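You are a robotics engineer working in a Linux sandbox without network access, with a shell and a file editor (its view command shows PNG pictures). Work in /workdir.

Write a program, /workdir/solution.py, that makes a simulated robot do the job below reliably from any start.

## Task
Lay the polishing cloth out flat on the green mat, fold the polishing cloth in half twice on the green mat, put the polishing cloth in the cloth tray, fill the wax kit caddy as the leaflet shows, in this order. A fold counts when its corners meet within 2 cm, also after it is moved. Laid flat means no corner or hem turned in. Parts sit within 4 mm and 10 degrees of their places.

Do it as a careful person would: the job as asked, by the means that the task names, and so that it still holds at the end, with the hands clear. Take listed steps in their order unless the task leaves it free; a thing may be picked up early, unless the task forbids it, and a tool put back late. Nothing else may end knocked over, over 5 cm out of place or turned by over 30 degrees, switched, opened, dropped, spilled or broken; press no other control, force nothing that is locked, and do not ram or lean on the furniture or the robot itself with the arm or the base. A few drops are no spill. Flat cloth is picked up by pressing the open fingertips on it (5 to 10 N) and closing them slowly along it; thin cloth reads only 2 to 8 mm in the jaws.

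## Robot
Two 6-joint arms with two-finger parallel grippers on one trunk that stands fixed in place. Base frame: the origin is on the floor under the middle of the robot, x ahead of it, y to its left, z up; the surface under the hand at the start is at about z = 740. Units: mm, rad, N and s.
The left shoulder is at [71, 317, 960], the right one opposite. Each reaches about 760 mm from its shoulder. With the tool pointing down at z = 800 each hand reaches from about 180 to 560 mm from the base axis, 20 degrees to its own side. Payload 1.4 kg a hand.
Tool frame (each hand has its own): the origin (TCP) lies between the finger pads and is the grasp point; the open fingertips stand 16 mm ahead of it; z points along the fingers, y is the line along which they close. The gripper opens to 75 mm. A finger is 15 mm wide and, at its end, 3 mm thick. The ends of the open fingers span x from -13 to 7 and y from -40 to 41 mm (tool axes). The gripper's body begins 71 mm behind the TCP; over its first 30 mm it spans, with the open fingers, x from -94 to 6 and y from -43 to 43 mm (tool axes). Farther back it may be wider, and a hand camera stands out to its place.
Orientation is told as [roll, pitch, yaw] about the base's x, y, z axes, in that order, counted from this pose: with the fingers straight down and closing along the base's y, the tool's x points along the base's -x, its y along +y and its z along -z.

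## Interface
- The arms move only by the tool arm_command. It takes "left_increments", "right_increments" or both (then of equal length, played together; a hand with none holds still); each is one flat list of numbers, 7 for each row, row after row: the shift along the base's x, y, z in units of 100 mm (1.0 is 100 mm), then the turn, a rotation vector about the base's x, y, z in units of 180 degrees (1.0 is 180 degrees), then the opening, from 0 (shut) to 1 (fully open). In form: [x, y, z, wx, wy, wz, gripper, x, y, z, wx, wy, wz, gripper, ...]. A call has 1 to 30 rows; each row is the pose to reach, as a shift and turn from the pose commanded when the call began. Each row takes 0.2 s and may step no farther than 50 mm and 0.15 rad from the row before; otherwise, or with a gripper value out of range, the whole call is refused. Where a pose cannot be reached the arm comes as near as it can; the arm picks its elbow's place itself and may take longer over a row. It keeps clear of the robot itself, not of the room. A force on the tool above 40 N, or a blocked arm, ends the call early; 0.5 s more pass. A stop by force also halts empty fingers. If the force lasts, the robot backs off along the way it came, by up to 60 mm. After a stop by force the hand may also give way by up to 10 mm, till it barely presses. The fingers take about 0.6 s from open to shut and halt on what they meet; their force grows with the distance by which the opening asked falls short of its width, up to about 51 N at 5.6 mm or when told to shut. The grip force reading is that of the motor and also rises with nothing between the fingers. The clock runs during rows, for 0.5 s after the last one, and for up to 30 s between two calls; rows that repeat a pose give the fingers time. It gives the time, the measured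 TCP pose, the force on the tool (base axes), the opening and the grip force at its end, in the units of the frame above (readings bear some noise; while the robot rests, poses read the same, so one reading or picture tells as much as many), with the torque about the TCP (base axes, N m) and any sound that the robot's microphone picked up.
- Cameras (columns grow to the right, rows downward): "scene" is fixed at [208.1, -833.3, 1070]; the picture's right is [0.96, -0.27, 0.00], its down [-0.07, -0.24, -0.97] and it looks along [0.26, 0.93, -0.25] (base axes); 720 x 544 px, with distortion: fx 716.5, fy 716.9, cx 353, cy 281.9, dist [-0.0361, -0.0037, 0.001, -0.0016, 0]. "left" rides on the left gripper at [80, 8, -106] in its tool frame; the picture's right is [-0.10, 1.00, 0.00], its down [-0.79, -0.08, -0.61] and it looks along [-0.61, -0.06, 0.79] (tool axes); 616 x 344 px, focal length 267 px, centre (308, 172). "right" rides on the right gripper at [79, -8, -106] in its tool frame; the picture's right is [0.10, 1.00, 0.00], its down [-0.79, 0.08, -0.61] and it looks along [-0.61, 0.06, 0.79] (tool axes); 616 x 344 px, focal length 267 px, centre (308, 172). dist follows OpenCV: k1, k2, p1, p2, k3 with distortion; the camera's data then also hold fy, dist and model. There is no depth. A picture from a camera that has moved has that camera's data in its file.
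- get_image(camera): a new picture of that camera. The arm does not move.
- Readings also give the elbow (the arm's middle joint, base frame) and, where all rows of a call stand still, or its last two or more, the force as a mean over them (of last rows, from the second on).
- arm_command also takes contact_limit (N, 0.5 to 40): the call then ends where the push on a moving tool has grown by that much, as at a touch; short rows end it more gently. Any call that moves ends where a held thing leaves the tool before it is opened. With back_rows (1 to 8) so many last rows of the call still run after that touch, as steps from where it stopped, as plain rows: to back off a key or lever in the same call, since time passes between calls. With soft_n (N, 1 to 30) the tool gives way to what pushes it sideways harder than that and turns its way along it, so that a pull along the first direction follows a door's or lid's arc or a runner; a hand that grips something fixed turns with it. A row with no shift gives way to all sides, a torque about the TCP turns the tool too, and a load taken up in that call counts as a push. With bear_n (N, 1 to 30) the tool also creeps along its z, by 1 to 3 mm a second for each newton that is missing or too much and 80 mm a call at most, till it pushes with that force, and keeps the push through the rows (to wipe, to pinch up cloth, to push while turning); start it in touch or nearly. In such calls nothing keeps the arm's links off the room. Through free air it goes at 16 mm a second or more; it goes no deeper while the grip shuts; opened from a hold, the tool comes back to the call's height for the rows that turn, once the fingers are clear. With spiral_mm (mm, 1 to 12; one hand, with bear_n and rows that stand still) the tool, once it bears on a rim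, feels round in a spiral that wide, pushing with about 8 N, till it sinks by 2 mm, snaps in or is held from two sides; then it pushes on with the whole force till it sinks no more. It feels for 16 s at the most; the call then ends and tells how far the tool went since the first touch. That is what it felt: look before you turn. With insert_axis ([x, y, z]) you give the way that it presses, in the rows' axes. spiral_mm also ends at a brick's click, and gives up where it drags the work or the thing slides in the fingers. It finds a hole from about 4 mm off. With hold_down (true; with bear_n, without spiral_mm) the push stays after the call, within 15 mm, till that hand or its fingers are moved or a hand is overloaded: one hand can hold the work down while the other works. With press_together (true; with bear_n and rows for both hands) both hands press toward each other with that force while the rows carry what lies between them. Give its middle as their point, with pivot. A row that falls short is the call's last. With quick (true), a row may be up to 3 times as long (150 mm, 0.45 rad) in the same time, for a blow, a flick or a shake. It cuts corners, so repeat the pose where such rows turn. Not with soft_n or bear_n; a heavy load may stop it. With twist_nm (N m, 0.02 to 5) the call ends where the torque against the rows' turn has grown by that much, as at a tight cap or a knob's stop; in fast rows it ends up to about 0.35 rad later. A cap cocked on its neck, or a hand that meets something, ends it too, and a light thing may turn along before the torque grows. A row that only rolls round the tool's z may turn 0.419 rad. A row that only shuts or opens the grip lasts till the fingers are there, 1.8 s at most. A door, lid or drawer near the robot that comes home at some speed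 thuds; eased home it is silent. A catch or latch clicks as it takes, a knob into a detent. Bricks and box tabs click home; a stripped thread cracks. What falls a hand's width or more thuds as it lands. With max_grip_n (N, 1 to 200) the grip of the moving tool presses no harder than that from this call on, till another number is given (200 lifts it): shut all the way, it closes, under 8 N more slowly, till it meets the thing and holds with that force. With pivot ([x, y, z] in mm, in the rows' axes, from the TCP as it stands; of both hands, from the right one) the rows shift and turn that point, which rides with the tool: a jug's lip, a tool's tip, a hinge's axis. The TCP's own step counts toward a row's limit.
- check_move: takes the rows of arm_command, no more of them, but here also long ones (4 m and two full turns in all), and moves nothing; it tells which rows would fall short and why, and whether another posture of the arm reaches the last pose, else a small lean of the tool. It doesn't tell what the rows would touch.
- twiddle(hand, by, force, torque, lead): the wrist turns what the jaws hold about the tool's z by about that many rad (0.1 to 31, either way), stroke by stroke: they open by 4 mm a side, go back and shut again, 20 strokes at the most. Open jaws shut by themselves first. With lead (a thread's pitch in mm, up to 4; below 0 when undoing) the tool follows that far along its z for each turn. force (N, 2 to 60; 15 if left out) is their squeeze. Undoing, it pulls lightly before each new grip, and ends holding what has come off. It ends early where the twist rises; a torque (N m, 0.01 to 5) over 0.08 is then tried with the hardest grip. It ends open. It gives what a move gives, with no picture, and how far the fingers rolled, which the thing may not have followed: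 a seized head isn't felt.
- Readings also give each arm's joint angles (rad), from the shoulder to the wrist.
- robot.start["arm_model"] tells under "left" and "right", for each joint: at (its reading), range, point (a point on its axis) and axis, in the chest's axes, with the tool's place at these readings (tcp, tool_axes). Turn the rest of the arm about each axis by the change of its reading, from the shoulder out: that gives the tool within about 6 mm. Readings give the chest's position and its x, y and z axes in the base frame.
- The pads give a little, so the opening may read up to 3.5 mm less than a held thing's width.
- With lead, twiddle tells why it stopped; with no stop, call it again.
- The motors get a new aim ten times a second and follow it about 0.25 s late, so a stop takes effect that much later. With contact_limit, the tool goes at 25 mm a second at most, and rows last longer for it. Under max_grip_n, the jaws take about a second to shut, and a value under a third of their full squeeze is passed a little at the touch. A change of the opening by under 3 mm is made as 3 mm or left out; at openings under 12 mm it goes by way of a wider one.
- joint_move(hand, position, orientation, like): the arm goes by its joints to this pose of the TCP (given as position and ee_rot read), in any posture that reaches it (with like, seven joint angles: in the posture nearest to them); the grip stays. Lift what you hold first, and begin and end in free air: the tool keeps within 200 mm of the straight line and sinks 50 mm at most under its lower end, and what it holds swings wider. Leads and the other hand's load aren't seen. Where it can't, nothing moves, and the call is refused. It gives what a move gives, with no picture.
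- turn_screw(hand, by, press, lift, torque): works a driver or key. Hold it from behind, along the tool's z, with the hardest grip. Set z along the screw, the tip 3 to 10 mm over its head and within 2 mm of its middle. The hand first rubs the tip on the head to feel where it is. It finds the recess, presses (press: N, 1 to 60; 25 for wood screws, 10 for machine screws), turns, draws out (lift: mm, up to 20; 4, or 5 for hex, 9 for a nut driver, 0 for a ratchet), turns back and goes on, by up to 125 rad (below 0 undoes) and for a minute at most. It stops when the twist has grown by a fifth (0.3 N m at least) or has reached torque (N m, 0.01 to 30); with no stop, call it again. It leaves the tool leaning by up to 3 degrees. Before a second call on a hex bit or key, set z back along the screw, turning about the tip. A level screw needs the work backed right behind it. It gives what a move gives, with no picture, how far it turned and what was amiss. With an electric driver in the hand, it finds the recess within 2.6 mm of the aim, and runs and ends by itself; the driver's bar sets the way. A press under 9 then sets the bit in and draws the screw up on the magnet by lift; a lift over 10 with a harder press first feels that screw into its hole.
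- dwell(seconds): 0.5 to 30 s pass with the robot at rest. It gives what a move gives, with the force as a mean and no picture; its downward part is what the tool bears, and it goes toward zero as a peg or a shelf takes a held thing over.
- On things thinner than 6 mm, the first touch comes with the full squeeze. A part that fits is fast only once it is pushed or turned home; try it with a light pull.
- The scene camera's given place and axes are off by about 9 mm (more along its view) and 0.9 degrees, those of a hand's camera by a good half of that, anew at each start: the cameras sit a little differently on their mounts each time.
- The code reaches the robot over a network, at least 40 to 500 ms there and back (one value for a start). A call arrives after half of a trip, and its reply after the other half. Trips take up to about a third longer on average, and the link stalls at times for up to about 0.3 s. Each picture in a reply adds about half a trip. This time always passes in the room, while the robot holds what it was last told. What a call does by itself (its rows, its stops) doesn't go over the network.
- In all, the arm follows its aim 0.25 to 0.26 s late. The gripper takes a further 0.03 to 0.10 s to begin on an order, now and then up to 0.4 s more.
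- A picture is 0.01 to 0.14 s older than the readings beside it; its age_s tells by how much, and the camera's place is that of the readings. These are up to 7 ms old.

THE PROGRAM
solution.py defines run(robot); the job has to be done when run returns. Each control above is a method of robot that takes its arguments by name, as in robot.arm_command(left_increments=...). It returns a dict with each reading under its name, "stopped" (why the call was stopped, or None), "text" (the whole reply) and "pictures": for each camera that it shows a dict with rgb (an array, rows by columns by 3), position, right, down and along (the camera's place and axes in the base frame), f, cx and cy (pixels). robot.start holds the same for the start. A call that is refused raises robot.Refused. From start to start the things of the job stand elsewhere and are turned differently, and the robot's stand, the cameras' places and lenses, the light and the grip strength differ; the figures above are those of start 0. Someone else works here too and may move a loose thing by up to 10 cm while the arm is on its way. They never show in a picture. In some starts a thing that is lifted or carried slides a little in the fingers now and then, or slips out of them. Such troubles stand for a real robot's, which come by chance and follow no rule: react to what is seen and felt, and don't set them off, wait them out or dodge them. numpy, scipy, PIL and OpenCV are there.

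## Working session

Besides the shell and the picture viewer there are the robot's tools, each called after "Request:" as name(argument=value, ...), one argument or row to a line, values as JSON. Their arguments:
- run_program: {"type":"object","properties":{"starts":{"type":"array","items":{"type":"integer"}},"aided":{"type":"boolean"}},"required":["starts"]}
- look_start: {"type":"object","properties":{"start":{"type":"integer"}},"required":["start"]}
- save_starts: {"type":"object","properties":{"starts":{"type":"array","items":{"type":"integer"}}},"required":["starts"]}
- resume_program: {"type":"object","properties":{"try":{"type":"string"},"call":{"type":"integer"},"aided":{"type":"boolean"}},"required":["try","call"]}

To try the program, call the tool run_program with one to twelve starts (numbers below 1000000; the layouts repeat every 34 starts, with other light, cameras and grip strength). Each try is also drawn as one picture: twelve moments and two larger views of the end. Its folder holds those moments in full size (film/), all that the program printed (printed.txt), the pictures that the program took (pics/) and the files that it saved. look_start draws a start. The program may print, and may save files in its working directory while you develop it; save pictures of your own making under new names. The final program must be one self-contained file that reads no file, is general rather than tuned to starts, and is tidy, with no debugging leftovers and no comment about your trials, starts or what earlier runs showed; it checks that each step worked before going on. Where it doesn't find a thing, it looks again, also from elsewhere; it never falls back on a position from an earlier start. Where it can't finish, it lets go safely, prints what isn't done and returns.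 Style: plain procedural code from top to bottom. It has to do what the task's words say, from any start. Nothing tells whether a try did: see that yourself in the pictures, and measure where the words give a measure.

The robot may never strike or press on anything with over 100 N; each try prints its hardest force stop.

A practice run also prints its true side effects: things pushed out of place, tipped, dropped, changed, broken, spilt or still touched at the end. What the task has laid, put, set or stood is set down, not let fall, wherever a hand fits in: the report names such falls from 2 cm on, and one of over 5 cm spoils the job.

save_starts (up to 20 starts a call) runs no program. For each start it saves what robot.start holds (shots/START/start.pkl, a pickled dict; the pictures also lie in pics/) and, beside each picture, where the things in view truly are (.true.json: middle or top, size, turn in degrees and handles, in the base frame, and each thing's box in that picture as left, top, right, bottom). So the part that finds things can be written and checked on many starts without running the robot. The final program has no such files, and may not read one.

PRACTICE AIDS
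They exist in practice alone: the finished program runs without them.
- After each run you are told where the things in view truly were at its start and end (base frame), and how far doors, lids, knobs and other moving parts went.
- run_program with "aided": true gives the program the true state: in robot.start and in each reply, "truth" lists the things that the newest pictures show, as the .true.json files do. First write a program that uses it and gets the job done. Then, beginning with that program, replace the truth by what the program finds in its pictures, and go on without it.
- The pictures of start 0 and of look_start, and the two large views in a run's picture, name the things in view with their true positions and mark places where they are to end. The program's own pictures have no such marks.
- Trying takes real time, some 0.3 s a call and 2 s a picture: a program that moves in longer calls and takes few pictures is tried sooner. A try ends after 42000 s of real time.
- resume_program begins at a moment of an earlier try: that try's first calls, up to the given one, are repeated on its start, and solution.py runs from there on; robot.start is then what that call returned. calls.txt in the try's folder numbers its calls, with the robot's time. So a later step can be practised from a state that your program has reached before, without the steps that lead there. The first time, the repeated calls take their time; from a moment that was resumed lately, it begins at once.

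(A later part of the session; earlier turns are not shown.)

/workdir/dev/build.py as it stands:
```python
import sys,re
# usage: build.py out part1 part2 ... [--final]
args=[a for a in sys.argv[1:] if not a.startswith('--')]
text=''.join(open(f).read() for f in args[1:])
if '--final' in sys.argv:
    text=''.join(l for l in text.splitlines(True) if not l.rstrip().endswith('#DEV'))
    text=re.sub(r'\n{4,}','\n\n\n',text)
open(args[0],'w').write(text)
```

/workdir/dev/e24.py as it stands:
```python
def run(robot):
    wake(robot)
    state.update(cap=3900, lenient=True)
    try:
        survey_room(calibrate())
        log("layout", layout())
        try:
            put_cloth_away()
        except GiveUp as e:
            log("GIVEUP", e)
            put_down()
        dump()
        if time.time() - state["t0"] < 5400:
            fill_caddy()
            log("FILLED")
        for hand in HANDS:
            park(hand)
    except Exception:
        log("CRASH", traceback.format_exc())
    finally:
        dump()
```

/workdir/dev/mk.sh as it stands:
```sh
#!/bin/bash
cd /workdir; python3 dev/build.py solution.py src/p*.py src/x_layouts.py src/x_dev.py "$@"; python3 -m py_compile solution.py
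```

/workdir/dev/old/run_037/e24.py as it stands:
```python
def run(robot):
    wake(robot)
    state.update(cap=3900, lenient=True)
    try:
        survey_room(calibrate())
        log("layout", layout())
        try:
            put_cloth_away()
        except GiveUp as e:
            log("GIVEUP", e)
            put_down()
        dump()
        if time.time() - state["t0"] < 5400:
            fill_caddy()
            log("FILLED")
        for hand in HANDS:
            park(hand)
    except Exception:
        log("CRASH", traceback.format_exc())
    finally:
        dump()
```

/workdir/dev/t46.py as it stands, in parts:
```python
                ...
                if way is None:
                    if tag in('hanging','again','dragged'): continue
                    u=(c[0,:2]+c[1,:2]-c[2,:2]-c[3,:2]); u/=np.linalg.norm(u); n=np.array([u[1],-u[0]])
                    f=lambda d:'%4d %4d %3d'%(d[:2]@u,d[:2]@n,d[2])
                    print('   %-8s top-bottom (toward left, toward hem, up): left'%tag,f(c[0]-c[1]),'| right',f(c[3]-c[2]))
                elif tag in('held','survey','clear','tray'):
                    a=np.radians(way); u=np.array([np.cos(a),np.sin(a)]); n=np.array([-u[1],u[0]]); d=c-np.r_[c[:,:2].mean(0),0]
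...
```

```bash
cd /workdir/dev; head -5 t27.py | cut -c1-160; tail -6 t27.py | cut -c1-200; MARGIN=0 timeout 560 python3 t27.py 0 3 29 6 2 16 1 12 33 8 26 27 18 11 2>&1 | cut -c1-330
```

```text
# planner dry run for the caddy in all layouts
from fake import *
import sys
out=[]
S.log=lambda *w: out.append(w)
            lean=best_lean(name,ax,foot,axis,[]); lean2=best_lean(name,ax,foot,axis,[lean]); o0=out[0]; ok=sink_part(name,ax,foot,lean,low); zz=foot_place(foot)[2]
            if name=='waxing pad': slide('left',goal_pose('left')[0]+50*UP); stand_aside(name,foot,axis)
            else: release_part(name,at_height(hole_of(name),802)-ax@foot,ax)
            line.append(f"{name[:3]} {out[0][2][5:]} t{out[0][3][1]} g{out[0][3][3]}/{gap:.0f}"+f' L{length(lean)/DEG:.0f},{length(lean2)/DEG:.0f} z{zz:.0f}'+(f' DROP{low-748:.0f}' if low>748 else '')
        state['seated'].append(name); note_caddy()
    print(lay,' | '.join(line),'%.0fs'%(time.time()-t),flush=True)
0 pol 0.4 t21 g69/77 L11,11 z741 | gla 1.6 t28 g21/27 L11,11 z739 | tir 3.1 t42 g19/14 L12,12 z736 | det 5.8 t56 g50/23 L20,20 z732 | car 7.2 t21 g83/4 L11,11 z741 | buf 3.6 t42 g56/14 L11,11 z737 | wax 103.6 t56 g21/-4 L11,11 z762 DROP15 11s
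3 pol 5.9 t56 g32/61 L11,11 z736 | gla 0.6 t21 g63/20 L11,11 z741 | tir 1.3 t28 g59/15 L12,12 z739 | det 2.9 t42 g77/23 L20,20 z736 | car 3.2 t21 g29/10 L11,11 z741 | buf 10.6 t35 g28/6 L11,8 z756 DROP8 | wax 54.8 t42 g45/-1 L11,11 z762 DROP15 9s
29 pol 0.4 t21 g67/77 L11,11 z741 | gla 1.0 t28 g92/18 L11,11 z740 | tir 1.9 t35 g80/17 L12,12 z738 | det 5.9 t56 g77/19 L20,20 z733 | car 6.5 t28 g39/6 L11,11 z739 | buf 12.4 t35 g34/4 L11,8 z756 DROP8 | wax 56.2 t49 g39/-2 L11,11 z762 DROP15 11s
6 pol 0.0 t7 g39/78 L11,11 z745 | gla 0.0 t7 g25/20 L11,11 z745 | tir 0.0 t7 g43/20 L12,12 z744 | det 0.4 t21 g78/22 L20,20 z743 | car 1.3 t0 g12/12 L11,11 z745 | buf 0.0 t7 g62/17 L11,11 z744 | wax 10.8 t-28 g6/13 L11,11 z742 11s
2 pol 2.9 t42 g43/76 L11,11 z736 | gla 1.0 t28 g44/34 L11,11 z740 | tir 0.1 t14 g54/31 L12,12 z743 | det 0.4 t21 g78/34 L20,20 z743 | car 7.5 t42 g16/9 L11,11 z738 | buf 0.7 t21 g57/16 L11,11 z742 | wax 0.1 t7 g18/15 L11,11 z744 10s
16 pol 1.0 t28 g76/76 L11,11 z741 | gla 0.0 t7 g67/20 L11,11 z744 | tir 0.2 t7 g19/19 L12,12 z744 | det 0.4 t21 g78/20 L20,20 z743 | car 1.4 t14 g24/10 L11,11 z744 | buf 0.2 t14 g33/15 L11,11 z745 | wax 0.7 t0 g57/16 L11,11 z745 9s
1 pol 1.8 t35 g53/76 L11,11 z738 | gla 1.8 t35 g61/20 L11,11 z738 | tir 5.9 t56 g14/18 L12,12 z734 | det 7.7 t62 g34/18 L20,20 z733 | car 1.5 t14 g71/10 L11,11 z742 | buf 0.4 t21 g41/16 L11,11 z741 | wax 1.0 t28 g57/15 L11,11 z740 10s
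12 pol 0.4 t21 g85/77 L11,11 z741 | gla 0.4 t21 g68/20 L11,11 z741 | tir 0.4 t21 g70/19 L12,12 z741 | det 2.9 t42 g36/19 L20,20 z738 | car 1.4 t14 g23/10 L11,11 z743 | buf 0.2 t14 g47/15 L11,11 z743 | wax 1.2 t28 g26/15 L11,11 z741 11s
33 pol 0.1 t14 g26/77 L11,11 z743 | gla 0.1 t14 g71/21 L11,11 z743 | tir 0.1 t14 g18/19 L12,12 z743 | det 1.4 t28 g64/19 L20,20 z741 | car 1.6 t14 g20/10 L11,11 z744 | buf 0.3 t14 g64/15 L11,11 z744 | wax 1.5 t28 g34/15 L11,11 z742 12s
8 pol 0.1 t14 g81/77 L11,11 z743 | gla 0.1 t14 g54/20 L11,11 z743 | tir 0.4 t21 g82/17 L12,12 z742 | det 8.3 t62 g56/17 L20,20 z734 | car 2.1 t21 g48/10 L11,11 z741 | buf 1.0 t21 g51/13 L11,11 z741 | wax 23.0 t28 g29/1 L11,11 z739 11s
26 pol 4.3 t49 g55/63 L11,11 z733 | gla 2.0 t35 g32/33 L11,11 z738 | tir 5.5 t49 g45/31 L12,12 z736 | det 2.9 t42 g71/32 L20,20 z739 | car 31.8 t56 g15/3 L11,11 z762 DROP15 | buf 2.1 t35 g38/15 L11,11 z739 | wax 1.1 t14 g18/13 L11,8 z742 11s
27 pol 8.7 t62 g53/43 L11,11 z729 | gla 4.5 t49 g69/25 L11,11 z733 | tir 2.9 t42 g58/23 L12,12 z736 | det 7.1 t56 g77/23 L20,20 z734 | car 6.7 t49 g33/9 L11,11 z733 | buf 1.9 t35 g56/15 L11,11 z738 | wax 1.5 t28 g86/15 L11,11 z741 10s
18 pol 0.0 t7 g83/78 L11,11 z744 | gla 0.1 t14 g57/24 L11,11 z743 | tir 1.0 t28 g62/18 L12,12 z740 | det 1.8 t35 g77/26 L20,20 z738 | car 1.4 t0 g50/12 L11,11 z744 | buf 0.2 t14 g19/15 L11,11 z743 | wax 1.8 t28 g29/15 L11,11 z741 10s
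11 pol 1.0 t28 g26/54 L11,11 z740 | gla 0.7 t21 g79/21 L11,11 z741 | tir 0.4 t21 g55/20 L12,12 z741 | det 1.3 t28 g78/19 L20,20 z740 | car 22.8 t35 g25/2 L11,8 z762 DROP15 | buf 6.5 t28 g72/5 L11,11 z739 | wax 25.0 t28 g86/2 L11,8 z762 DROP15 13s
```

```bash
cd /workdir; sed -i 's/cap=3900/cap=3000/; s/< 5400/< 6300/' dev/e24.py; dev/mk.sh dev/e24.py; python3 -m pyflakes solution.py 2>/dev/null | head; python3 -c "import ast;ast.parse(open('solution.py').read())"; cp -r src dev/old/run_038
```

```text
(no output)
```

Request:
run_program(
  starts=[137,148,169,165,162,163,142,152,136,154,147,139],
  aided=true,
)

```text
start 137: the program ran to its end; ended at 1176 s after 691 calls; force stops 0; side effects: none; picture: runs/038_start137/film.png
truly, at the start (base frame, mm): polishing cloth middle [450.0, -166.0, 762.0], its own corners [[504.0, -107.0, 744.0], [541.0, -196.0, 750.0], [363.0, -160.0, 744.0], [467.0, -101.0, 745.0]], 25% lying open; green mat top [490.0, -200.0, 743.0], turned -90.0 degrees; tray top [490.0, -555.0, 744.0], turned -90.0 degrees; wax kit caddy middle [592.0, 177.0, 755.0], turned -96.0 degrees; polish bottle middle [457.0, 300.0, 797.0], turned -69.0 degrees; glass rinse bottle middle [369.0, 351.0, 795.0], turned 49.0 degrees; tire gel bottle middle [722.0, 157.0, 790.0], turned -87.0 degrees; detailing brush middle [722.0, 75.0, 806.0], turned -99.0 degrees; car wax tin middle [411.0, 77.0, 763.0], turned -35.0 degrees; buffing pad middle [435.0, 218.0, 767.0], turned 82.0 degrees; waxing pad middle [362.0, 187.0, 767.0], turned -89.0 degrees
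truly, at the end (base frame, mm): polishing cloth middle [427.0, -128.0, 746.0], its own corners [[282.0, -8.0, 741.0], [613.0, -147.0, 749.0], [606.0, -105.0, 744.0], [316.0, -1.0, 747.0]], 50% lying open; green mat top [490.0, -200.0, 743.0], turned -90.0 degrees; tray top [490.0, -555.0, 744.0], turned -90.0 degrees; wax kit caddy middle [588.0, 178.0, 755.0], turned -95.0 degrees; polish bottle middle [623.0, 253.0, 805.0], turned -69.0 degrees; glass rinse bottle middle [619.0, 193.0, 803.0], turned 26.0 degrees; tire gel bottle middle [614.0, 140.0, 798.0], turned -102.0 degrees; detailing brush middle [613.0, 86.0, 810.0], turned -122.0 degrees; car wax tin middle [565.0, 255.0, 771.0], turned -13.0 degrees; buffing pad middle [560.0, 178.0, 775.0], turned 99.0 degrees; waxing pad middle [552.0, 104.0, 775.0], turned -112.0 degrees; cloth tray middle [490.0, -555.0, 754.0], turned -90.0 degrees

start 148: the program ran to its end; ended at 1155 s after 619 calls; force stops 0; side effects: none; picture: runs/038_start148/film.png
truly, at the start (base frame, mm): polishing cloth middle [457.0, -191.0, 763.0], its own corners [[481.0, -133.0, 744.0], [550.0, -188.0, 753.0], [380.0, -238.0, 752.0], [435.0, -118.0, 744.0]], 27% lying open; green mat top [440.0, -150.0, 743.0], turned -90.0 degrees; tray top [440.0, -505.0, 744.0], turned -90.0 degrees; wax kit caddy middle [542.0, 206.0, 755.0], turned -92.0 degrees; polish bottle middle [393.0, 131.0, 797.0], turned 130.0 degrees; glass rinse bottle middle [499.0, 372.0, 795.0], turned -47.0 degrees; tire gel bottle middle [431.0, 261.0, 790.0], turned -68.0 degrees; detailing brush middle [665.0, 164.0, 806.0], turned -88.0 degrees; car wax tin middle [284.0, 114.0, 763.0], turned -74.0 degrees; buffing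 pad middle [426.0, 362.0, 767.0], turned 93.0 degrees; waxing pad middle [308.0, 234.0, 767.0], turned 11.0 degrees
truly, at the end (base frame, mm): polishing cloth middle [444.0, -107.0, 747.0], its own corners [[332.0, 30.0, 755.0], [608.0, -98.0, 749.0], [638.0, -124.0, 744.0], [308.0, 17.0, 745.0]], 50% lying open; green mat top [440.0, -150.0, 743.0], turned -90.0 degrees; tray top [440.0, -505.0, 744.0], turned -90.0 degrees; wax kit caddy middle [541.0, 206.0, 755.0], turned -92.0 degrees; polish bottle middle [572.0, 283.0, 805.0], turned 159.0 degrees; glass rinse bottle middle [569.0, 224.0, 803.0], turned -64.0 degrees; tire gel bottle middle [567.0, 168.0, 798.0], turned -83.0 degrees; detailing brush middle [570.0, 116.0, 810.0], turned -99.0 degrees; car wax tin middle [514.0, 279.0, 771.0], turned -9.0 degrees; buffing pad middle [514.0, 205.0, 775.0], turned -36.0 degrees; waxing pad middle [509.0, 132.0, 775.0], turned 47.0 degrees; cloth tray middle [440.0, -505.0, 754.0], turned -90.0 degrees

start 169: the program ran to its end; ended at 1375 s after 697 calls; force stops 0; side effects: none; picture: runs/038_start169/film.png
truly, at the start (base frame, mm): polishing cloth middle [396.0, -75.0, 760.0], its own corners [[451.0, -28.0, 744.0], [483.0, -115.0, 751.0], [298.0, -74.0, 744.0], [435.0, -10.0, 744.0]], 26% lying open; green mat top [390.0, -100.0, 743.0], turned -90.0 degrees; tray top [390.0, -455.0, 744.0], turned -90.0 degrees; wax kit caddy middle [500.0, 267.0, 755.0], turned -88.0 degrees; polish bottle middle [380.0, 204.0, 797.0], turned -96.0 degrees; glass rinse bottle middle [394.0, 268.0, 795.0], turned -86.0 degrees; tire gel bottle middle [264.0, 360.0, 790.0], turned 71.0 degrees; detailing brush middle [618.0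, 206.0, 806.0], turned -79.0 degrees; car wax tin middle [298.0, 187.0, 763.0], turned -118.0 degrees; buffing pad middle [355.0, 357.0, 767.0], turned -20.0 degrees; waxing pad middle [277.0, 283.0, 767.0], turned -22.0 degrees; leaflet middle [706.0, -143.0, 873.0], turned -97.0 degrees; cloth tray middle [390.0, -455.0, 754.0], turned -90.0 degrees
truly, at the end (base frame, mm): polishing cloth middle [410.0, -452.0, 748.0], its own corners [[497.0, -384.0, 749.0], [495.0, -381.0, 755.0], [513.0, -429.0, 746.0], [491.0, -378.0, 748.0]], 29% lying open; green mat top [390.0, -100.0, 743.0], turned -90.0 degrees; tray top [390.0, -455.0, 744.0], turned -90.0 degrees; wax kit caddy middle [500.0, 266.0, 755.0], turned -88.0 degrees; polish bottle middle [525.0, 348.0, 805.0], turned -78.0 degrees; glass rinse bottle middle [526.0, 287.0, 803.0], turned -85.0 degrees; tire gel bottle middle [528.0, 232.0, 798.0], turned 15.0 degrees; detailing brush middle [532.0, 180.0, 810.0], turned -84.0 degrees; car wax tin middle [467.0, 339.0, 771.0], turned -98.0 degrees; buffing pad middle [472.0, 262.0, 775.0], turned -82.0 degrees; waxing pad middle [472.0, 191.0, 775.0], turned 25.0 degrees; cloth tray middle [390.0, -455.0, 754.0], turned -90.0 degrees

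start 165: the program ran to its end; ended at 1612 s after 931 calls; force stops 0; side effects: none; picture: runs/038_start165/film.png
truly, at the start (base frame, mm): polishing cloth middle [460.0, -51.0, 764.0], its own corners [[498.0, 6.0, 744.0], [552.0, -74.0, 750.0], [367.0, -65.0, 744.0], [481.0, 21.0, 744.0]], 27% lying open; green mat top [490.0, -100.0, 743.0], turned -90.0 degrees; tray top [490.0, -455.0, 744.0], turned -90.0 degrees; wax kit caddy middle [646.0, 349.0, 755.0], turned 66.0 degrees; polish bottle middle [439.0, 196.0, 797.0], turned 44.0 degrees; glass rinse bottle middle [480.0, 382.0, 795.0], turned -78.0 degrees; tire gel bottle middle [587.0, 149.0, 790.0], turned -45.0 degrees; detailing brush middle [719.0, 105.0, 806.0], turned -82.0 degrees; car wax tin middle [362.0, 192.0, 763.0], turned -95.0 degrees; buffing pad middle [381.0, 375.0, 767.0], turned -82.0 degrees; waxing pad middle [347.0, 298.0, 767.0], turned -36.0 degrees; cloth tray middle [490.0, -455.0, 754.0], turned -90.0 degrees; drying block middle [719.0, 105.0, 755.0], turned -82.0 degrees
truly, at the end (base frame, mm): polishing cloth middle [514.0, -445.0, 748.0], its own corners [[603.0, -381.0, 745.0], [594.0, -372.0, 751.0], [594.0, -370.0, 747.0], [599.0, -372.0, 745.0]], 27% lying open; green mat top [490.0, -100.0, 743.0], turned -90.0 degrees; tray top [490.0, -455.0, 744.0], turned -90.0 degrees; wax kit caddy middle [644.0, 349.0, 755.0], turned 66.0 degrees; polish bottle middle [580.0, 287.0, 805.0], turned 52.0 degrees; glass rinse bottle middle [604.0, 341.0, 803.0], turned -81.0 degrees; tire gel bottle middle [634.0, 393.0, 798.0], turned -36.0 degrees; detailing brush middle [648.0, 439.0, 810.0], turned -80.0 degrees; car wax tin middle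 [642.0, 270.0, 771.0], turned -106.0 degrees; buffing pad middle [669.0, 340.0, 775.0], turned -82.0 degrees; waxing pad middle [700.0, 405.0, 775.0], turned -56.0 degrees; drying block middle [717.0, 105.0, 755.0], turned -82.0 degrees; cloth tray middle [490.0, -455.0, 754.0], turned -90.0 degrees
solution.py:2209: RuntimeWarning: invalid value encountered in divide
  log("   solid", colours, to_local("mat", pose), "yaw %.1f" % (pose[2] / DEG), "match %.2f" % (total / area)[0], "area %.2f" % (area[0] / size ** 2))  #DEV

start 162: the program ran to its end; ended at 1264 s after 762 calls; force stops 0; side effects: none; picture: runs/038_start162/film.png
truly, at the start (base frame, mm): polishing cloth middle [388.0, -115.0, 766.0], its own corners [[379.0, -45.0, 744.0], [471.0, -80.0, 745.0], [307.0, -186.0, 744.0], [374.0, -54.0, 745.0]], 25% lying open; green mat top [440.0, -50.0, 743.0], turned -90.0 degrees; tray top [440.0, -405.0, 744.0], turned -90.0 degrees; wax kit caddy middle [644.0, 324.0, 755.0], turned 171.0 degrees; polish bottle middle [457.0, 211.0, 797.0], turned -174.0 degrees; glass rinse bottle middle [318.0, 467.0, 795.0], turned -76.0 degrees; tire gel bottle middle [686.0, 51.0, 790.0], turned 159.0 degrees; detailing brush middle [665.0, 170.0, 806.0], turned -105.0 degrees; car wax tin middle [433.0, 311.0, 763.0], turned 155.0 degrees; buffing pad middle [396.0, 393.0, 767.0], turned 175.0 degrees; waxing pad middle [296.0, 292.0, 767.0], turned 22.0 degrees; cloth tray middle [440.0, -405.0, 754.0], turned -90.0 degrees
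truly, at the end (base frame, mm): polishing cloth middle [460.0, -400.0, 748.0], its own corners [[542.0, -335.0, 745.0], [541.0, -329.0, 752.0], [543.0, -324.0, 751.0], [540.0, -326.0, 745.0]], 26% lying open; green mat top [440.0, -50.0, 743.0], turned -90.0 degrees; tray top [440.0, -405.0, 744.0], turned -90.0 degrees; wax kit caddy middle [641.0, 324.0, 755.0], turned 171.0 degrees; polish bottle middle [715.0, 280.0, 805.0], turned -156.0 degrees; glass rinse bottle middle [655.0, 292.0, 803.0], turned -107.0 degrees; tire gel bottle middle [599.0, 299.0, 798.0], turned 179.0 degrees; detailing brush middle [552.0, 308.0, 810.0], turned -96.0 degrees; car wax tin middle [718.0, 341.0, 771.0], turned 136.0 degrees; buffing pad middle [641.0, 354.0, 775.0], turned 127.0 degrees; waxing pad middle [569.0, 365.0, 775.0], turned 115.0 degrees; cloth tray middle [440.0, -405.0, 754.0], turned -90.0 degrees

start 163: the program ran to its end; ended at 678 s after 420 calls; force stops 0; side effects: none; picture: runs/038_start163/film.png
truly, at the start (base frame, mm): polishing cloth middle [460.0, 42.0, 763.0], its own corners [[501.0, 97.0, 744.0], [550.0, 19.0, 753.0], [366.0, 30.0, 744.0], [478.0, 117.0, 744.0]], 25% lying open; green mat top [490.0, 0.0, 743.0], turned -90.0 degrees; tray top [490.0, -355.0, 744.0], turned -90.0 degrees; wax kit caddy middle [664.0, 469.0, 755.0], turned -125.0 degrees; polish bottle middle [344.0, 302.0, 797.0], turned -160.0 degrees; glass rinse bottle middle [428.0, 270.0, 795.0], turned 48.0 degrees; tire gel bottle middle [618.0, 255.0, 790.0], turned 109.0 degrees; detailing brush middle [754.0, 264.0, 806.0], turned -83.0 degrees; car wax tin middle [506.0, 277.0, 763.0], turned 74.0 degrees; buffing pad middle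 [372.0, 409.0, 767.0], turned 80.0 degrees; waxing pad middle [410.0, 548.0, 767.0], turned 7.0 degrees; cloth tray middle [490.0, -355.0, 754.0], turned -90.0 degrees
truly, at the end (base frame, mm): polishing cloth middle [506.0, -349.0, 748.0], its own corners [[583.0, -278.0, 745.0], [571.0, -272.0, 756.0], [588.0, -270.0, 753.0], [581.0, -271.0, 745.0]], 27% lying open; green mat top [490.0, 0.0, 743.0], turned -90.0 degrees; tray top [490.0, -356.0, 744.0], turned -90.0 degrees; wax kit caddy middle [664.0, 469.0, 755.0], turned -125.0 degrees; polish bottle middle [1019.0, 493.0, 760.0], turned -7.0 degrees; glass rinse bottle middle [428.0, 270.0, 795.0], turned 48.0 degrees; tire gel bottle middle [618.0, 255.0, 790.0], turned 109.0 degrees; detailing brush middle [754.0, 264.0, 806.0], turned -83.0 degrees; car wax tin middle [506.0, 277.0, 763.0], turned 74.0 degrees; buffing pad middle [372.0, 409.0, 767.0], turned 80.0 degrees; waxing pad middle [410.0, 548.0, 767.0], turned 7.0 degrees; drying block middle [754.0, 264.0, 755.0], turned -83.0 degrees; cloth tray middle [490.0, -356.0, 754.0], turned -90.0 degrees

start 142: the program ran to its end; ended at 1644 s after 771 calls; force stops 0; side effects: none; picture: runs/038_start142/film.png
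truly, at the start (base frame, mm): polishing cloth middle [341.0, 68.0, 762.0], its own corners [[376.0, 119.0, 744.0], [446.0, 52.0, 758.0], [257.0, 36.0, 744.0], [318.0, 134.0, 744.0]], 24% lying open; green mat top [340.0, 0.0, 743.0], turned -90.0 degrees; tray top [340.0, -355.0, 744.0], turned -90.0 degrees; wax kit caddy middle [447.0, 417.0, 755.0], turned 81.0 degrees; polish bottle middle [314.0, 347.0, 797.0], turned -54.0 degrees; glass rinse bottle middle [210.0, 431.0, 795.0], turned 132.0 degrees; tire gel bottle middle [319.0, 425.0, 790.0], turned 40.0 degrees; detailing brush middle [576.0, 262.0, 806.0], turned -82.0 degrees; car wax tin middle [225.0, 275.0, 763.0], turned -117.0 degrees; buffing pad middle [320.0, 574.0, 767.0], turned -76.0 degrees; waxing pad middle [177.0, 361.0, 767.0], turned -74.0 degrees; cloth tray middle [340.0, -355.0, 754.0], turned -90.0 degrees; drying block middle [576.0, 262.0, 755.0], turned -82.0 degrees
truly, at the end (base frame, mm): polishing cloth middle [341.0, -364.0, 747.0], its own corners [[433.0, -308.0, 745.0], [424.0, -299.0, 751.0], [426.0, -294.0, 749.0], [431.0, -298.0, 748.0]], 27% lying open; green mat top [340.0, 0.0, 743.0], turned -90.0 degrees; tray top [326.0, -365.0, 744.0], turned -89.0 degrees; wax kit caddy middle [447.0, 417.0, 755.0], turned 81.0 degrees; polish bottle middle [403.0, 343.0, 805.0], turned -58.0 degrees; glass rinse bottle middle [413.0, 403.0, 803.0], turned 109.0 degrees; tire gel bottle middle [423.0, 460.0, 798.0], turned 42.0 degrees; detailing brush middle [430.0, 505.0, 810.0], turned -52.0 degrees; car wax tin middle [465.0, 339.0, 771.0], turned -114.0 degrees; buffing pad middle [474.0, 418.0, 775.0], turned -112.0 degrees; waxing pad middle [177.0, 361.0,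 767.0], turned -74.0 degrees; cloth tray middle [326.0, -365.0, 754.0], turned -89.0 degrees; drying block middle [576.0, 262.0, 755.0], turned -82.0 degrees

start 152: the program ran to its end; ended at 969 s after 530 calls; force stops 0; side effects: none; picture: runs/038_start152/film.png
truly, at the start (base frame, mm): polishing cloth middle [337.0, 140.0, 761.0], its own corners [[344.0, 206.0, 744.0], [428.0, 174.0, 748.0], [262.0, 76.0, 744.0], [248.0, 172.0, 744.0]], 26% lying open; green mat top [340.0, 100.0, 743.0], turned -90.0 degrees; tray top [340.0, -255.0, 744.0], turned -90.0 degrees; wax kit caddy middle [436.0, 449.0, 755.0], turned -92.0 degrees; polish bottle middle [556.0, 533.0, 797.0], turned 61.0 degrees; glass rinse bottle middle [363.0, 606.0, 795.0], turned -74.0 degrees; tire gel bottle middle [204.0, 396.0, 790.0], turned 62.0 degrees; detailing brush middle [570.0, 297.0, 806.0], turned -90.0 degrees; car wax tin middle [306.0, 372.0, 763.0], turned 14.0 degrees; buffing pad middle [300.0, 536.0, 767.0], turned 101.0 degrees; waxing pad middle [222.0, 547.0, 767.0], turned 88.0 degrees; cloth tray middle [340.0, -255.0, 754.0], turned -90.0 degrees; drying block middle [570.0, 297.0, 755.0], turned -90.0 degrees
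truly, at the end (base frame, mm): polishing cloth middle [376.0, 103.0, 745.0], its own corners [[240.0, -80.0, 744.0], [238.0, 258.0, 752.0], [513.0, 277.0, 744.0], [526.0, -65.0, 744.0]], 93% lying open; green mat top [340.0, 100.0, 743.0], turned -90.0 degrees; tray top [340.0, -255.0, 744.0], turned -90.0 degrees; wax kit caddy middle [431.0, 456.0, 755.0], turned -93.0 degrees; polish bottle middle [462.0, 536.0, 805.0], turned 74.0 degrees; glass rinse bottle middle [461.0, 472.0, 803.0], turned -91.0 degrees; tire gel bottle middle [459.0, 419.0, 798.0], turned 17.0 degrees; detailing brush middle [456.0, 367.0, 810.0], turned -82.0 degrees; car wax tin middle [408.0, 531.0, 771.0], turned 0.0 degrees; buffing pad middle [401.0, 453.0, 775.0], turned 84.0 degrees; waxing pad middle [398.0, 381.0, 775.0], turned 159.0 degrees; cloth tray middle [340.0, -255.0, 754.0], turned -90.0 degrees

start 136: the program ran to its end; ended at 943 s after 626 calls; force stops 0; side effects: wx pad firm is still touched; picture: runs/038_start136/film.png
truly, at the start (base frame, mm): polishing cloth middle [389.0, 99.0, 767.0], its own corners [[392.0, 162.0, 744.0], [471.0, 117.0, 750.0], [313.0, 26.0, 744.0], [366.0, 171.0, 752.0]], 24% lying open; green mat top [440.0, 100.0, 743.0], turned -90.0 degrees; tray top [440.0, -255.0, 744.0], turned -90.0 degrees; wax kit caddy middle [607.0, 544.0, 755.0], turned 47.0 degrees; polish bottle middle [419.0, 408.0, 797.0], turned 140.0 degrees; glass rinse bottle middle [284.0, 472.0, 795.0], turned 106.0 degrees; tire gel bottle middle [330.0, 388.0, 790.0], turned 35.0 degrees; detailing brush middle [695.0, 348.0, 806.0], turned -95.0 degrees; car wax tin middle [353.0, 685.0, 763.0], turned -129.0 degrees;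 buffing pad middle [408.0, 509.0, 767.0], turned -121.0 degrees; waxing pad middle [514.0, 367.0, 767.0], turned -111.0 degrees; cloth tray middle [440.0, -255.0, 754.0], turned -90.0 degrees
truly, at the end (base frame, mm): polishing cloth middle [459.0, -243.0, 747.0], its own corners [[538.0, -166.0, 751.0], [541.0, -169.0, 745.0], [544.0, -177.0, 745.0], [538.0, -171.0, 754.0]], 27% lying open; green mat top [440.0, 100.0, 743.0], turned -90.0 degrees; tray top [440.0, -255.0, 744.0], turned -90.0 degrees; wax kit caddy middle [605.0, 544.0, 755.0], turned 47.0 degrees; polish bottle middle [526.0, 505.0, 805.0], turned 142.0 degrees; glass rinse bottle middle [568.0, 550.0, 803.0], turned 69.0 degrees; tire gel bottle middle [606.0, 593.0, 798.0], turned 18.0 degrees; detailing brush middle [644.0, 628.0, 810.0], turned -85.0 degrees; car wax tin middle [572.0, 471.0, 771.0], turned 110.0 degrees; buffing pad middle [628.0, 530.0, 775.0], turned -90.0 degrees; waxing pad middle [512.0, 370.0, 820.0], turned -110.0 degrees; drying block middle [694.0, 348.0, 755.0], turned -96.0 degrees; leaflet middle [780.0, 79.0, 873.0], turned -78.0 degrees; cloth tray middle [440.0, -255.0, 754.0], turned -90.0 degrees

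start 154: the program ran to its end; ended at 955 s after 469 calls; force stops 0; side effects: none; picture: runs/038_start154/film.png
truly, at the start (base frame, mm): polishing cloth middle [314.0, 14.0, 763.0], its own corners [[347.0, 74.0, 744.0], [410.0, 12.0, 752.0], [219.0, -34.0, 744.0], [330.0, 86.0, 747.0]], 27% lying open; green mat top [390.0, 0.0, 743.0], turned -90.0 degrees; tray top [390.0, -355.0, 744.0], turned -90.0 degrees; wax kit caddy middle [542.0, 401.0, 755.0], turned -18.0 degrees; polish bottle middle [350.0, 289.0, 797.0], turned 30.0 degrees; glass rinse bottle middle [373.0, 419.0, 795.0], turned -71.0 degrees; tire gel bottle middle [328.0, 507.0, 790.0], turned 154.0 degrees; detailing brush middle [608.0, 237.0, 806.0], turned -112.0 degrees; car wax tin middle [513.0, 236.0, 763.0], turned 114.0 degrees; buffing pad middle [263.0, 435.0, 767.0], turned -37.0 degrees; waxing pad middle [263.0, 330.0, 767.0], turned -94.0 degrees; drying block middle [608.0, 237.0, 755.0], turned -112.0 degrees; cloth tray middle [390.0, -355.0, 754.0], turned -90.0 degrees
truly, at the end (base frame, mm): polishing cloth middle [342.0, 24.0, 753.0], its own corners [[507.0, -16.0, 744.0], [250.0, 170.0, 764.0], [413.0, 76.0, 768.0], [282.0, -174.0, 744.0]], 47% lying open; green mat top [390.0, 0.0, 743.0], turned -90.0 degrees; tray top [390.0, -355.0, 744.0], turned -90.0 degrees; wax kit caddy middle [542.0, 401.0, 755.0], turned -18.0 degrees; polish bottle middle [474.0, 454.0, 805.0], turned 51.0 degrees; glass rinse bottle middle [529.0, 434.0, 803.0], turned -68.0 degrees; tire gel bottle middle [584.0, 416.0, 798.0], turned 128.0 degrees; detailing brush middle [633.0, 401.0, 810.0], turned -104.0 degrees; car wax tin middle [464.0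, 395.0, 771.0], turned 48.0 degrees; buffing pad middle [537.0, 373.0, 775.0], turned -133.0 degrees; waxing pad middle [603.0, 349.0, 775.0], turned -119.0 degrees; cloth tray middle [390.0, -355.0, 754.0], turned -90.0 degrees

start 147: the program ran to its end; ended at 966 s after 569 calls; force stops 0; side effects: none; picture: runs/038_start147/film.png
truly, at the start (base frame, mm): polishing cloth middle [399.0, 140.0, 761.0], its own corners [[448.0, 189.0, 744.0], [494.0, 111.0, 754.0], [309.0, 129.0, 744.0], [421.0, 206.0, 755.0]], 28% lying open; green mat top [390.0, 100.0, 743.0], turned -90.0 degrees; tray top [390.0, -255.0, 744.0], turned -90.0 degrees; wax kit caddy middle [564.0, 542.0, 755.0], turned 125.0 degrees; polish bottle middle [287.0, 449.0, 797.0], turned -11.0 degrees; glass rinse bottle middle [485.0, 368.0, 795.0], turned 6.0 degrees; tire gel bottle middle [325.0, 586.0, 790.0], turned -135.0 degrees; detailing brush middle [624.0, 311.0, 806.0], turned -63.0 degrees; car wax tin middle [255.0, 365.0, 763.0], turned 3.0 degrees; buffing pad middle [356.0, 509.0, 767.0], turned 172.0 degrees; waxing pad middle [396.0, 376.0, 767.0], turned 150.0 degrees; cloth tray middle [390.0, -255.0, 754.0], turned -90.0 degrees; drying block middle [624.0, 311.0, 755.0], turned -63.0 degrees
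truly, at the end (base frame, mm): polishing cloth middle [401.0, -242.0, 748.0], its own corners [[482.0, -165.0, 748.0], [482.0, -167.0, 745.0], [485.0, -176.0, 745.0], [481.0, -168.0, 753.0]], 27% lying open; green mat top [390.0, 100.0, 743.0], turned -90.0 degrees; tray top [390.0, -255.0, 744.0], turned -90.0 degrees; wax kit caddy middle [563.0, 541.0, 755.0], turned 125.0 degrees; polish bottle middle [584.0, 457.0, 805.0], turned -42.0 degrees; glass rinse bottle middle [547.0, 507.0, 803.0], turned 22.0 degrees; tire gel bottle middle [513.0, 556.0, 798.0], turned -153.0 degrees; detailing brush middle [489.0, 593.0, 810.0], turned -37.0 degrees; car wax tin middle [630.0, 496.0, 771.0], turned -11.0 degrees; buffing pad middle [581.0, 561.0, 775.0], turned 179.0 degrees; waxing pad middle [542.0, 618.0, 775.0], turned 166.0 degrees; cloth tray middle [390.0, -255.0, 754.0], turned -90.0 degrees

start 139: the program ran to its end; ended at 1035 s after 545 calls; force stops 0; side effects: none; picture: runs/038_start139/film.png
truly, at the start (base frame, mm): polishing cloth middle [461.0, 136.0, 765.0], its own corners [[501.0, 185.0, 744.0], [548.0, 113.0, 752.0], [355.0, 112.0, 744.0], [479.0, 203.0, 761.0]], 25% lying open; green mat top [440.0, 150.0, 743.0], turned -90.0 degrees; tray top [440.0, -205.0, 744.0], turned -90.0 degrees; wax kit caddy middle [543.0, 599.0, 755.0], turned 85.0 degrees; polish bottle middle [718.0, 475.0, 797.0], turned -14.0 degrees; glass rinse bottle middle [418.0, 590.0, 795.0], turned -120.0 degrees; tire gel bottle middle [524.0, 403.0, 790.0], turned 97.0 degrees; detailing brush middle [611.0, 412.0, 806.0], turned -85.0 degrees; car wax tin middle [282.0, 429.0, 763.0], turned -79.0 degrees; buffing pad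 middle [313.0, 587.0, 767.0], turned 23.0 degrees; waxing pad middle [310.0, 513.0, 767.0], turned -75.0 degrees; cloth tray middle [440.0, -205.0, 754.0], turned -90.0 degrees; drying block middle [611.0, 412.0, 755.0], turned -85.0 degrees
truly, at the end (base frame, mm): polishing cloth middle [539.0, 140.0, 754.0], its own corners [[572.0, -71.0, 752.0], [514.0, 82.0, 747.0], [447.0, 349.0, 769.0], [568.0, 103.0, 746.0]], 31% lying open; green mat top [440.0, 150.0, 743.0], turned -90.0 degrees; tray top [440.0, -205.0, 744.0], turned -90.0 degrees; wax kit caddy middle [543.0, 599.0, 755.0], turned 85.0 degrees; polish bottle middle [509.0, 524.0, 805.0], turned 6.0 degrees; glass rinse bottle middle [509.0, 579.0, 803.0], turned -121.0 degrees; tire gel bottle middle [514.0, 638.0, 798.0], turned 120.0 degrees; detailing brush middle [521.0, 692.0, 810.0], turned -80.0 degrees; car wax tin middle [563.0, 522.0, 771.0], turned -146.0 degrees; buffing pad middle [570.0, 599.0, 775.0], turned 3.0 degrees; waxing pad middle [575.0, 670.0, 775.0], turned -83.0 degrees; cloth tray middle [440.0, -205.0, 754.0], turned -90.0 degrees
```

```bash
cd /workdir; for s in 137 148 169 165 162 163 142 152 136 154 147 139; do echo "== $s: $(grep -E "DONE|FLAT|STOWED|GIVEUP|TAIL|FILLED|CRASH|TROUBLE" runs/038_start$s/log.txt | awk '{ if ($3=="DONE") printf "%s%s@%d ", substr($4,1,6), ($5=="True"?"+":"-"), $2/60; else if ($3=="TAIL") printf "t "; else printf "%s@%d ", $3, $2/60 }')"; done
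```

```text
== 137: t t open_u+@26 FLAT@26 fold_l+@31 fold_c-@35 t t open_u+@59 pull_t+@61 FLAT@62 fold_l+@67 fold_c-@75 GIVEUP@75 FILLED@91 
== 148: t t open_u+@30 FLAT@31 fold_l+@35 fold_c-@39 t t open_u+@69 pull_t+@72 FLAT@73 fold_l+@78 fold_c-@84 GIVEUP@85 FILLED@96 
== 169: t t t open_u-@27 t t open_u+@50 pull_t+@53 pull_t+@56 pull_t+@59 FLAT@59 fold_l+@65 fold_c+@80 stow+@93 STOWED@94 FILLED@104 
== 165: t t open_u-@20 t t open_u-@34 t t open_u+@59 FLAT@60 fold_l+@64 fold_c+@82 stow+@92 STOWED@93 CRASH@120 
== 162: t t open_u+@25 pull_t+@27 FLAT@27 fold_l+@31 t t t open_u+@63 FLAT@63 fold_l+@68 fold_c+@86 stow+@94 STOWED@94 FILLED@105 
== 163: t t open_u+@27 pull_t+@29 FLAT@30 fold_l+@33 fold_c+@41 stow+@52 STOWED@52 CRASH@57 
== 142: t t open_u+@38 pull_t+@40 pull_t+@42 pull_t+@45 pull_t+@48 FLAT@49 fold_l+@56 fold_c+@74 stow+@88 STOWED@89 CRASH@111 
== 152: t t t t open_u-@22 t t open_u-@41 t t open_u+@69 pull_t-@69 GIVEUP@69 FILLED@83 
== 136: t t open_u+@27 pull_t+@29 FLAT@29 fold_l+@33 fold_c+@42 stow+@55 STOWED@55 CRASH@78 
== 154: t t open_u+@30 pull_t+@33 t t open_u+@60 GIVEUP@60 FILLED@77 
== 147: t t open_u+@29 pull_t+@31 FLAT@31 fold_l+@35 fold_c+@47 stow+@59 STOWED@59 FILLED@82 
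== 139: t t t open_u+@33 pull_t+@34 t t t t open_u-@61 GIVEUP@62 FILLED@81 
```

```bash
cd /workdir; for s in 137 148 169 165 162 163 142 152 136 154 147 139; do grep -E -A12 "CRASH|TROUBLE" runs/038_start$s/log.txt | grep -E "GiveUp|Error" | sed "s/^/$s: /" | cut -c1-150; done; cd dev; sed -i "s/elif tag in('held','survey','clear','tray')/elif tag in('held','drawn','combed','clear','tray')/; s/if tag in('hanging','again','dragged'): continue/if tag in('hanging','again','dragged','held'): continue/" t46.py; python3 t46.py 038 169 165 162 163 142 136 147 137 148 2>&1 | cut -c1-130 | sed 's/top-bottom (toward left, toward hem, up)://'
```

```text
165:     raise GiveUp("the %s is not in the caddy" % name)
165: <run_path>.GiveUp: the detailing brush is not in the caddy
163:     raise GiveUp("the %s is not in the caddy" % name)
163: <run_path>.GiveUp: the polish bottle is not in the caddy
142:     raise GiveUp("the %s is not in the caddy" % name)
142: <run_path>.GiveUp: the waxing pad is not in the caddy
136:     raise GiveUp("the %s could not be set down" % name)
136: <run_path>.GiveUp: the waxing pad could not be set down
== 169    columns: farL(top) nearL nearR farR(bottom)
   flat z [1 1 1 1] sides [296. 350. 296. 358.]
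   survey    left    1    2   3 | right   -1   -1   1
   outer left
   hem       left    4    1   2 | right    0   -4   1
   rim       left    0    3   4 | right    3   -2   2
   held        0    2   9 |   -4   -3   4 |    0    4   4 |    4   -3   1 way -45
   drawn      19   12   6 |   -6   -7  10 |   -6    0   4 |   -7   -5   2 way -45
   combed     25   17   1 |  -12   -4   3 |   -5   -3   1 |   -7  -10   0 way -45
   clear      25   17   1 |  -11   -4  10 |   -5   -2   4 |   -8   -9   3 way -45
   held       35  -15   3 |  -11    5  12 |   -7    4   6 |  -16    4   5 way -45
== 165    columns: farL(top) nearL nearR farR(bottom)
   flat z [1 5 1 1] sides [296. 358. 293. 352.]
   survey    left    0    5   0 | right    3    1   0
   outer left
   hem       left    2    0   1 | right   -3   -1   1
   rim       left   -1    0   1 | right   -2   -2   1
   held       -6    0   4 |   -7    0   2 |   -2   -2   1 |   17    3   1 way -44
   drawn       0   -5   6 |   -4   -3   3 |   -2    0   1 |    7    8   1 way -44
   combed     -4   -3   4 |   -3   -3   3 |   -1    0   1 |    9    7   1 way -44
   clear      -2   -3   7 |   -3   -4   2 |   -2    0   1 |    8    7   1 way -44
   held       -4    0   7 |   -5    0   4 |    0    1   2 |    9   -1   2 way -44
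== 162    columns: farL(top) nearL nearR farR(bottom)
   flat z [1 1 2 8] sides [292. 357. 296. 345.]
   survey    left   -2    1   1 | right    1    1  11
   outer left
   hem       left    0   -2   1 | right   -3   -1   8
   rim       left   -1   -1   1 | right   -1   -1   8
   held       -4    0   8 |   -6    3   7 |    0   -1   1 |   11   -1   1 way -44
   drawn       0   -2   8 |   -4    0   7 |   -3   -1   1 |    7    3   1 way -44
   combed     -1    0   5 |   -5    1   3 |   -1   -3   1 |    8    1   1 way -44
   clear       0    0   7 |   -5    1   6 |   -3   -2   1 |    8    1   1 way -44
   held        0    0   9 |   -2    4   8 |   -2    0   2 |    4   -4   2 way -44
== 163    columns: farL(top) nearL nearR farR(bottom)
   flat z [3 1 1 1] sides [293. 357. 287. 350.]
   survey    left   -7    2   2 | right   -3    0   2
   outer left
   hem       left   -7   -2   1 | right   -4    0   1
   rim       left  -13    1   0 | right   -6   -1   1
   held       -4   -7   9 |   -4   11   6 |   -4    0   1 |   12   -4   2 way -45
   drawn       0  -13  10 |   -3    7   9 |   -2    1   1 |    5    3   2 way -45
   combed      0  -10   7 |   -5    9   2 |    0    0   1 |    7    1   0 way -45
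   clear      -1  -10  10 |   -4    8   6 |    0    0   1 |    6    2   1 way -45
   held       -7   -6  13 |    3    7  10 |   -1    1   2 |    5   -2   2 way -45
== 142    columns: farL(top) nearL nearR farR(bottom)
   flat z [0 1 2 1] sides [296. 359. 298. 356.]
   survey    left   -3    3   0 | right   -2    1   8
   outer left
   hem       left   -2    0   2 | right   -4    0   4
   rim       left   -4    1   1 | right   -1   -1   5
   held       -1   -8   6 |   -8   -2   3 |    0    1   2 |   10    9   1 way -60
   drawn       0   -8   7 |   -4   -2   5 |   -2    1   4 |    7    9   1 way -60
   combed     -1   -4   4 |   -4   -3   2 |   -2    0   2 |    8    8   1 way -60
   clear       0   -5   7 |   -4   -2   5 |   -2    0   4 |    6    8   1 way -60
   held       -2   -3   8 |   -6    0   6 |    0    3   5 |    9    0   2 way -60
== 136    columns: farL(top) nearL nearR farR(bottom)
   flat z [3 1 1 5] sides [297. 358. 294. 352.]
   survey    left   -6    6   2 | right    0   -3   1
   outer left
   hem       left   -1    0   3 | right   -2   -2   1
   rim       left   -4    0   2 | right    0   -1   1
   held       -3   -1   8 |   -6    2   6 |   -1   -2   1 |   10    2   1 way -45
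   drawn       2   -4  10 |   -4   -1   7 |   -2    0   1 |    4    6   1 way -45
   combed      1   -2   5 |   -4   -1   3 |   -2    0   1 |    5    5   1 way -45
   clear       1   -2  10 |   -3   -2   7 |   -2    0   1 |    5    5   1 way -45
   held       -1   -1  11 |   -4    1   8 |    0    1   2 |    7   -1   2 way -45
== 147    columns: farL(top) nearL nearR farR(bottom)
   flat z [3 1 1 1] sides [296. 358. 296. 347.]
   survey    left   -1    3   4 | right    3    0   2
   outer left
   hem       left    0    0   4 | right    0   -2   2
   rim       left   -3    2   4 | right    2    0   2
   held       -3   -1   8 |   -6    0   3 |    0   -2   1 |   10    2   1 way -45
   drawn       1   -3   8 |   -4    0   4 |   -3    0   1 |    5    4   1 way -45
   combed      0   -2  10 |   -4    0   3 |   -1    0   1 |    6    4   1 way -45
   clear       0   -1   9 |   -3    0   4 |   -1   -1   1 |    5    3   1 way -45
   held       -1    0  10 |   -3    2   5 |   -1    1   2 |    6   -3   2 way -45
== 137    columns: farL(top) nearL nearR farR(bottom)
   flat z [1 1 9 1] sides [296. 356. 292. 349.]
   survey    left   -1   19  -1 | right    0   -1   3
   outer left
   hem       left  -36   33   0 | right   14    5   1
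== 137    columns: farL(top) nearL nearR farR(bottom)
   flat z [4 1 1 1] sides [293. 358. 297. 352.]
   survey    left   -8   11   7 | right   -1    8   0
   outer left
   hem       left  -29   17   6 | right   17   21  -2
== 148    columns: farL(top) nearL nearR farR(bottom)
   flat z [1 1 4 1] sides [294. 355. 289. 347.]
   survey    left   -5    2   0 | right    3    0   2
   outer left
   hem       left  -24   11  -2 | right   24   16   3
== 148    columns: farL(top) nearL nearR farR(bottom)
   flat z [7 1 1 6] sides [297. 359. 294. 350.]
   survey    left    7   -6   6 | right   12    0   7
   outer left
   hem       left  -21   18   5 | right   32    7   5
```

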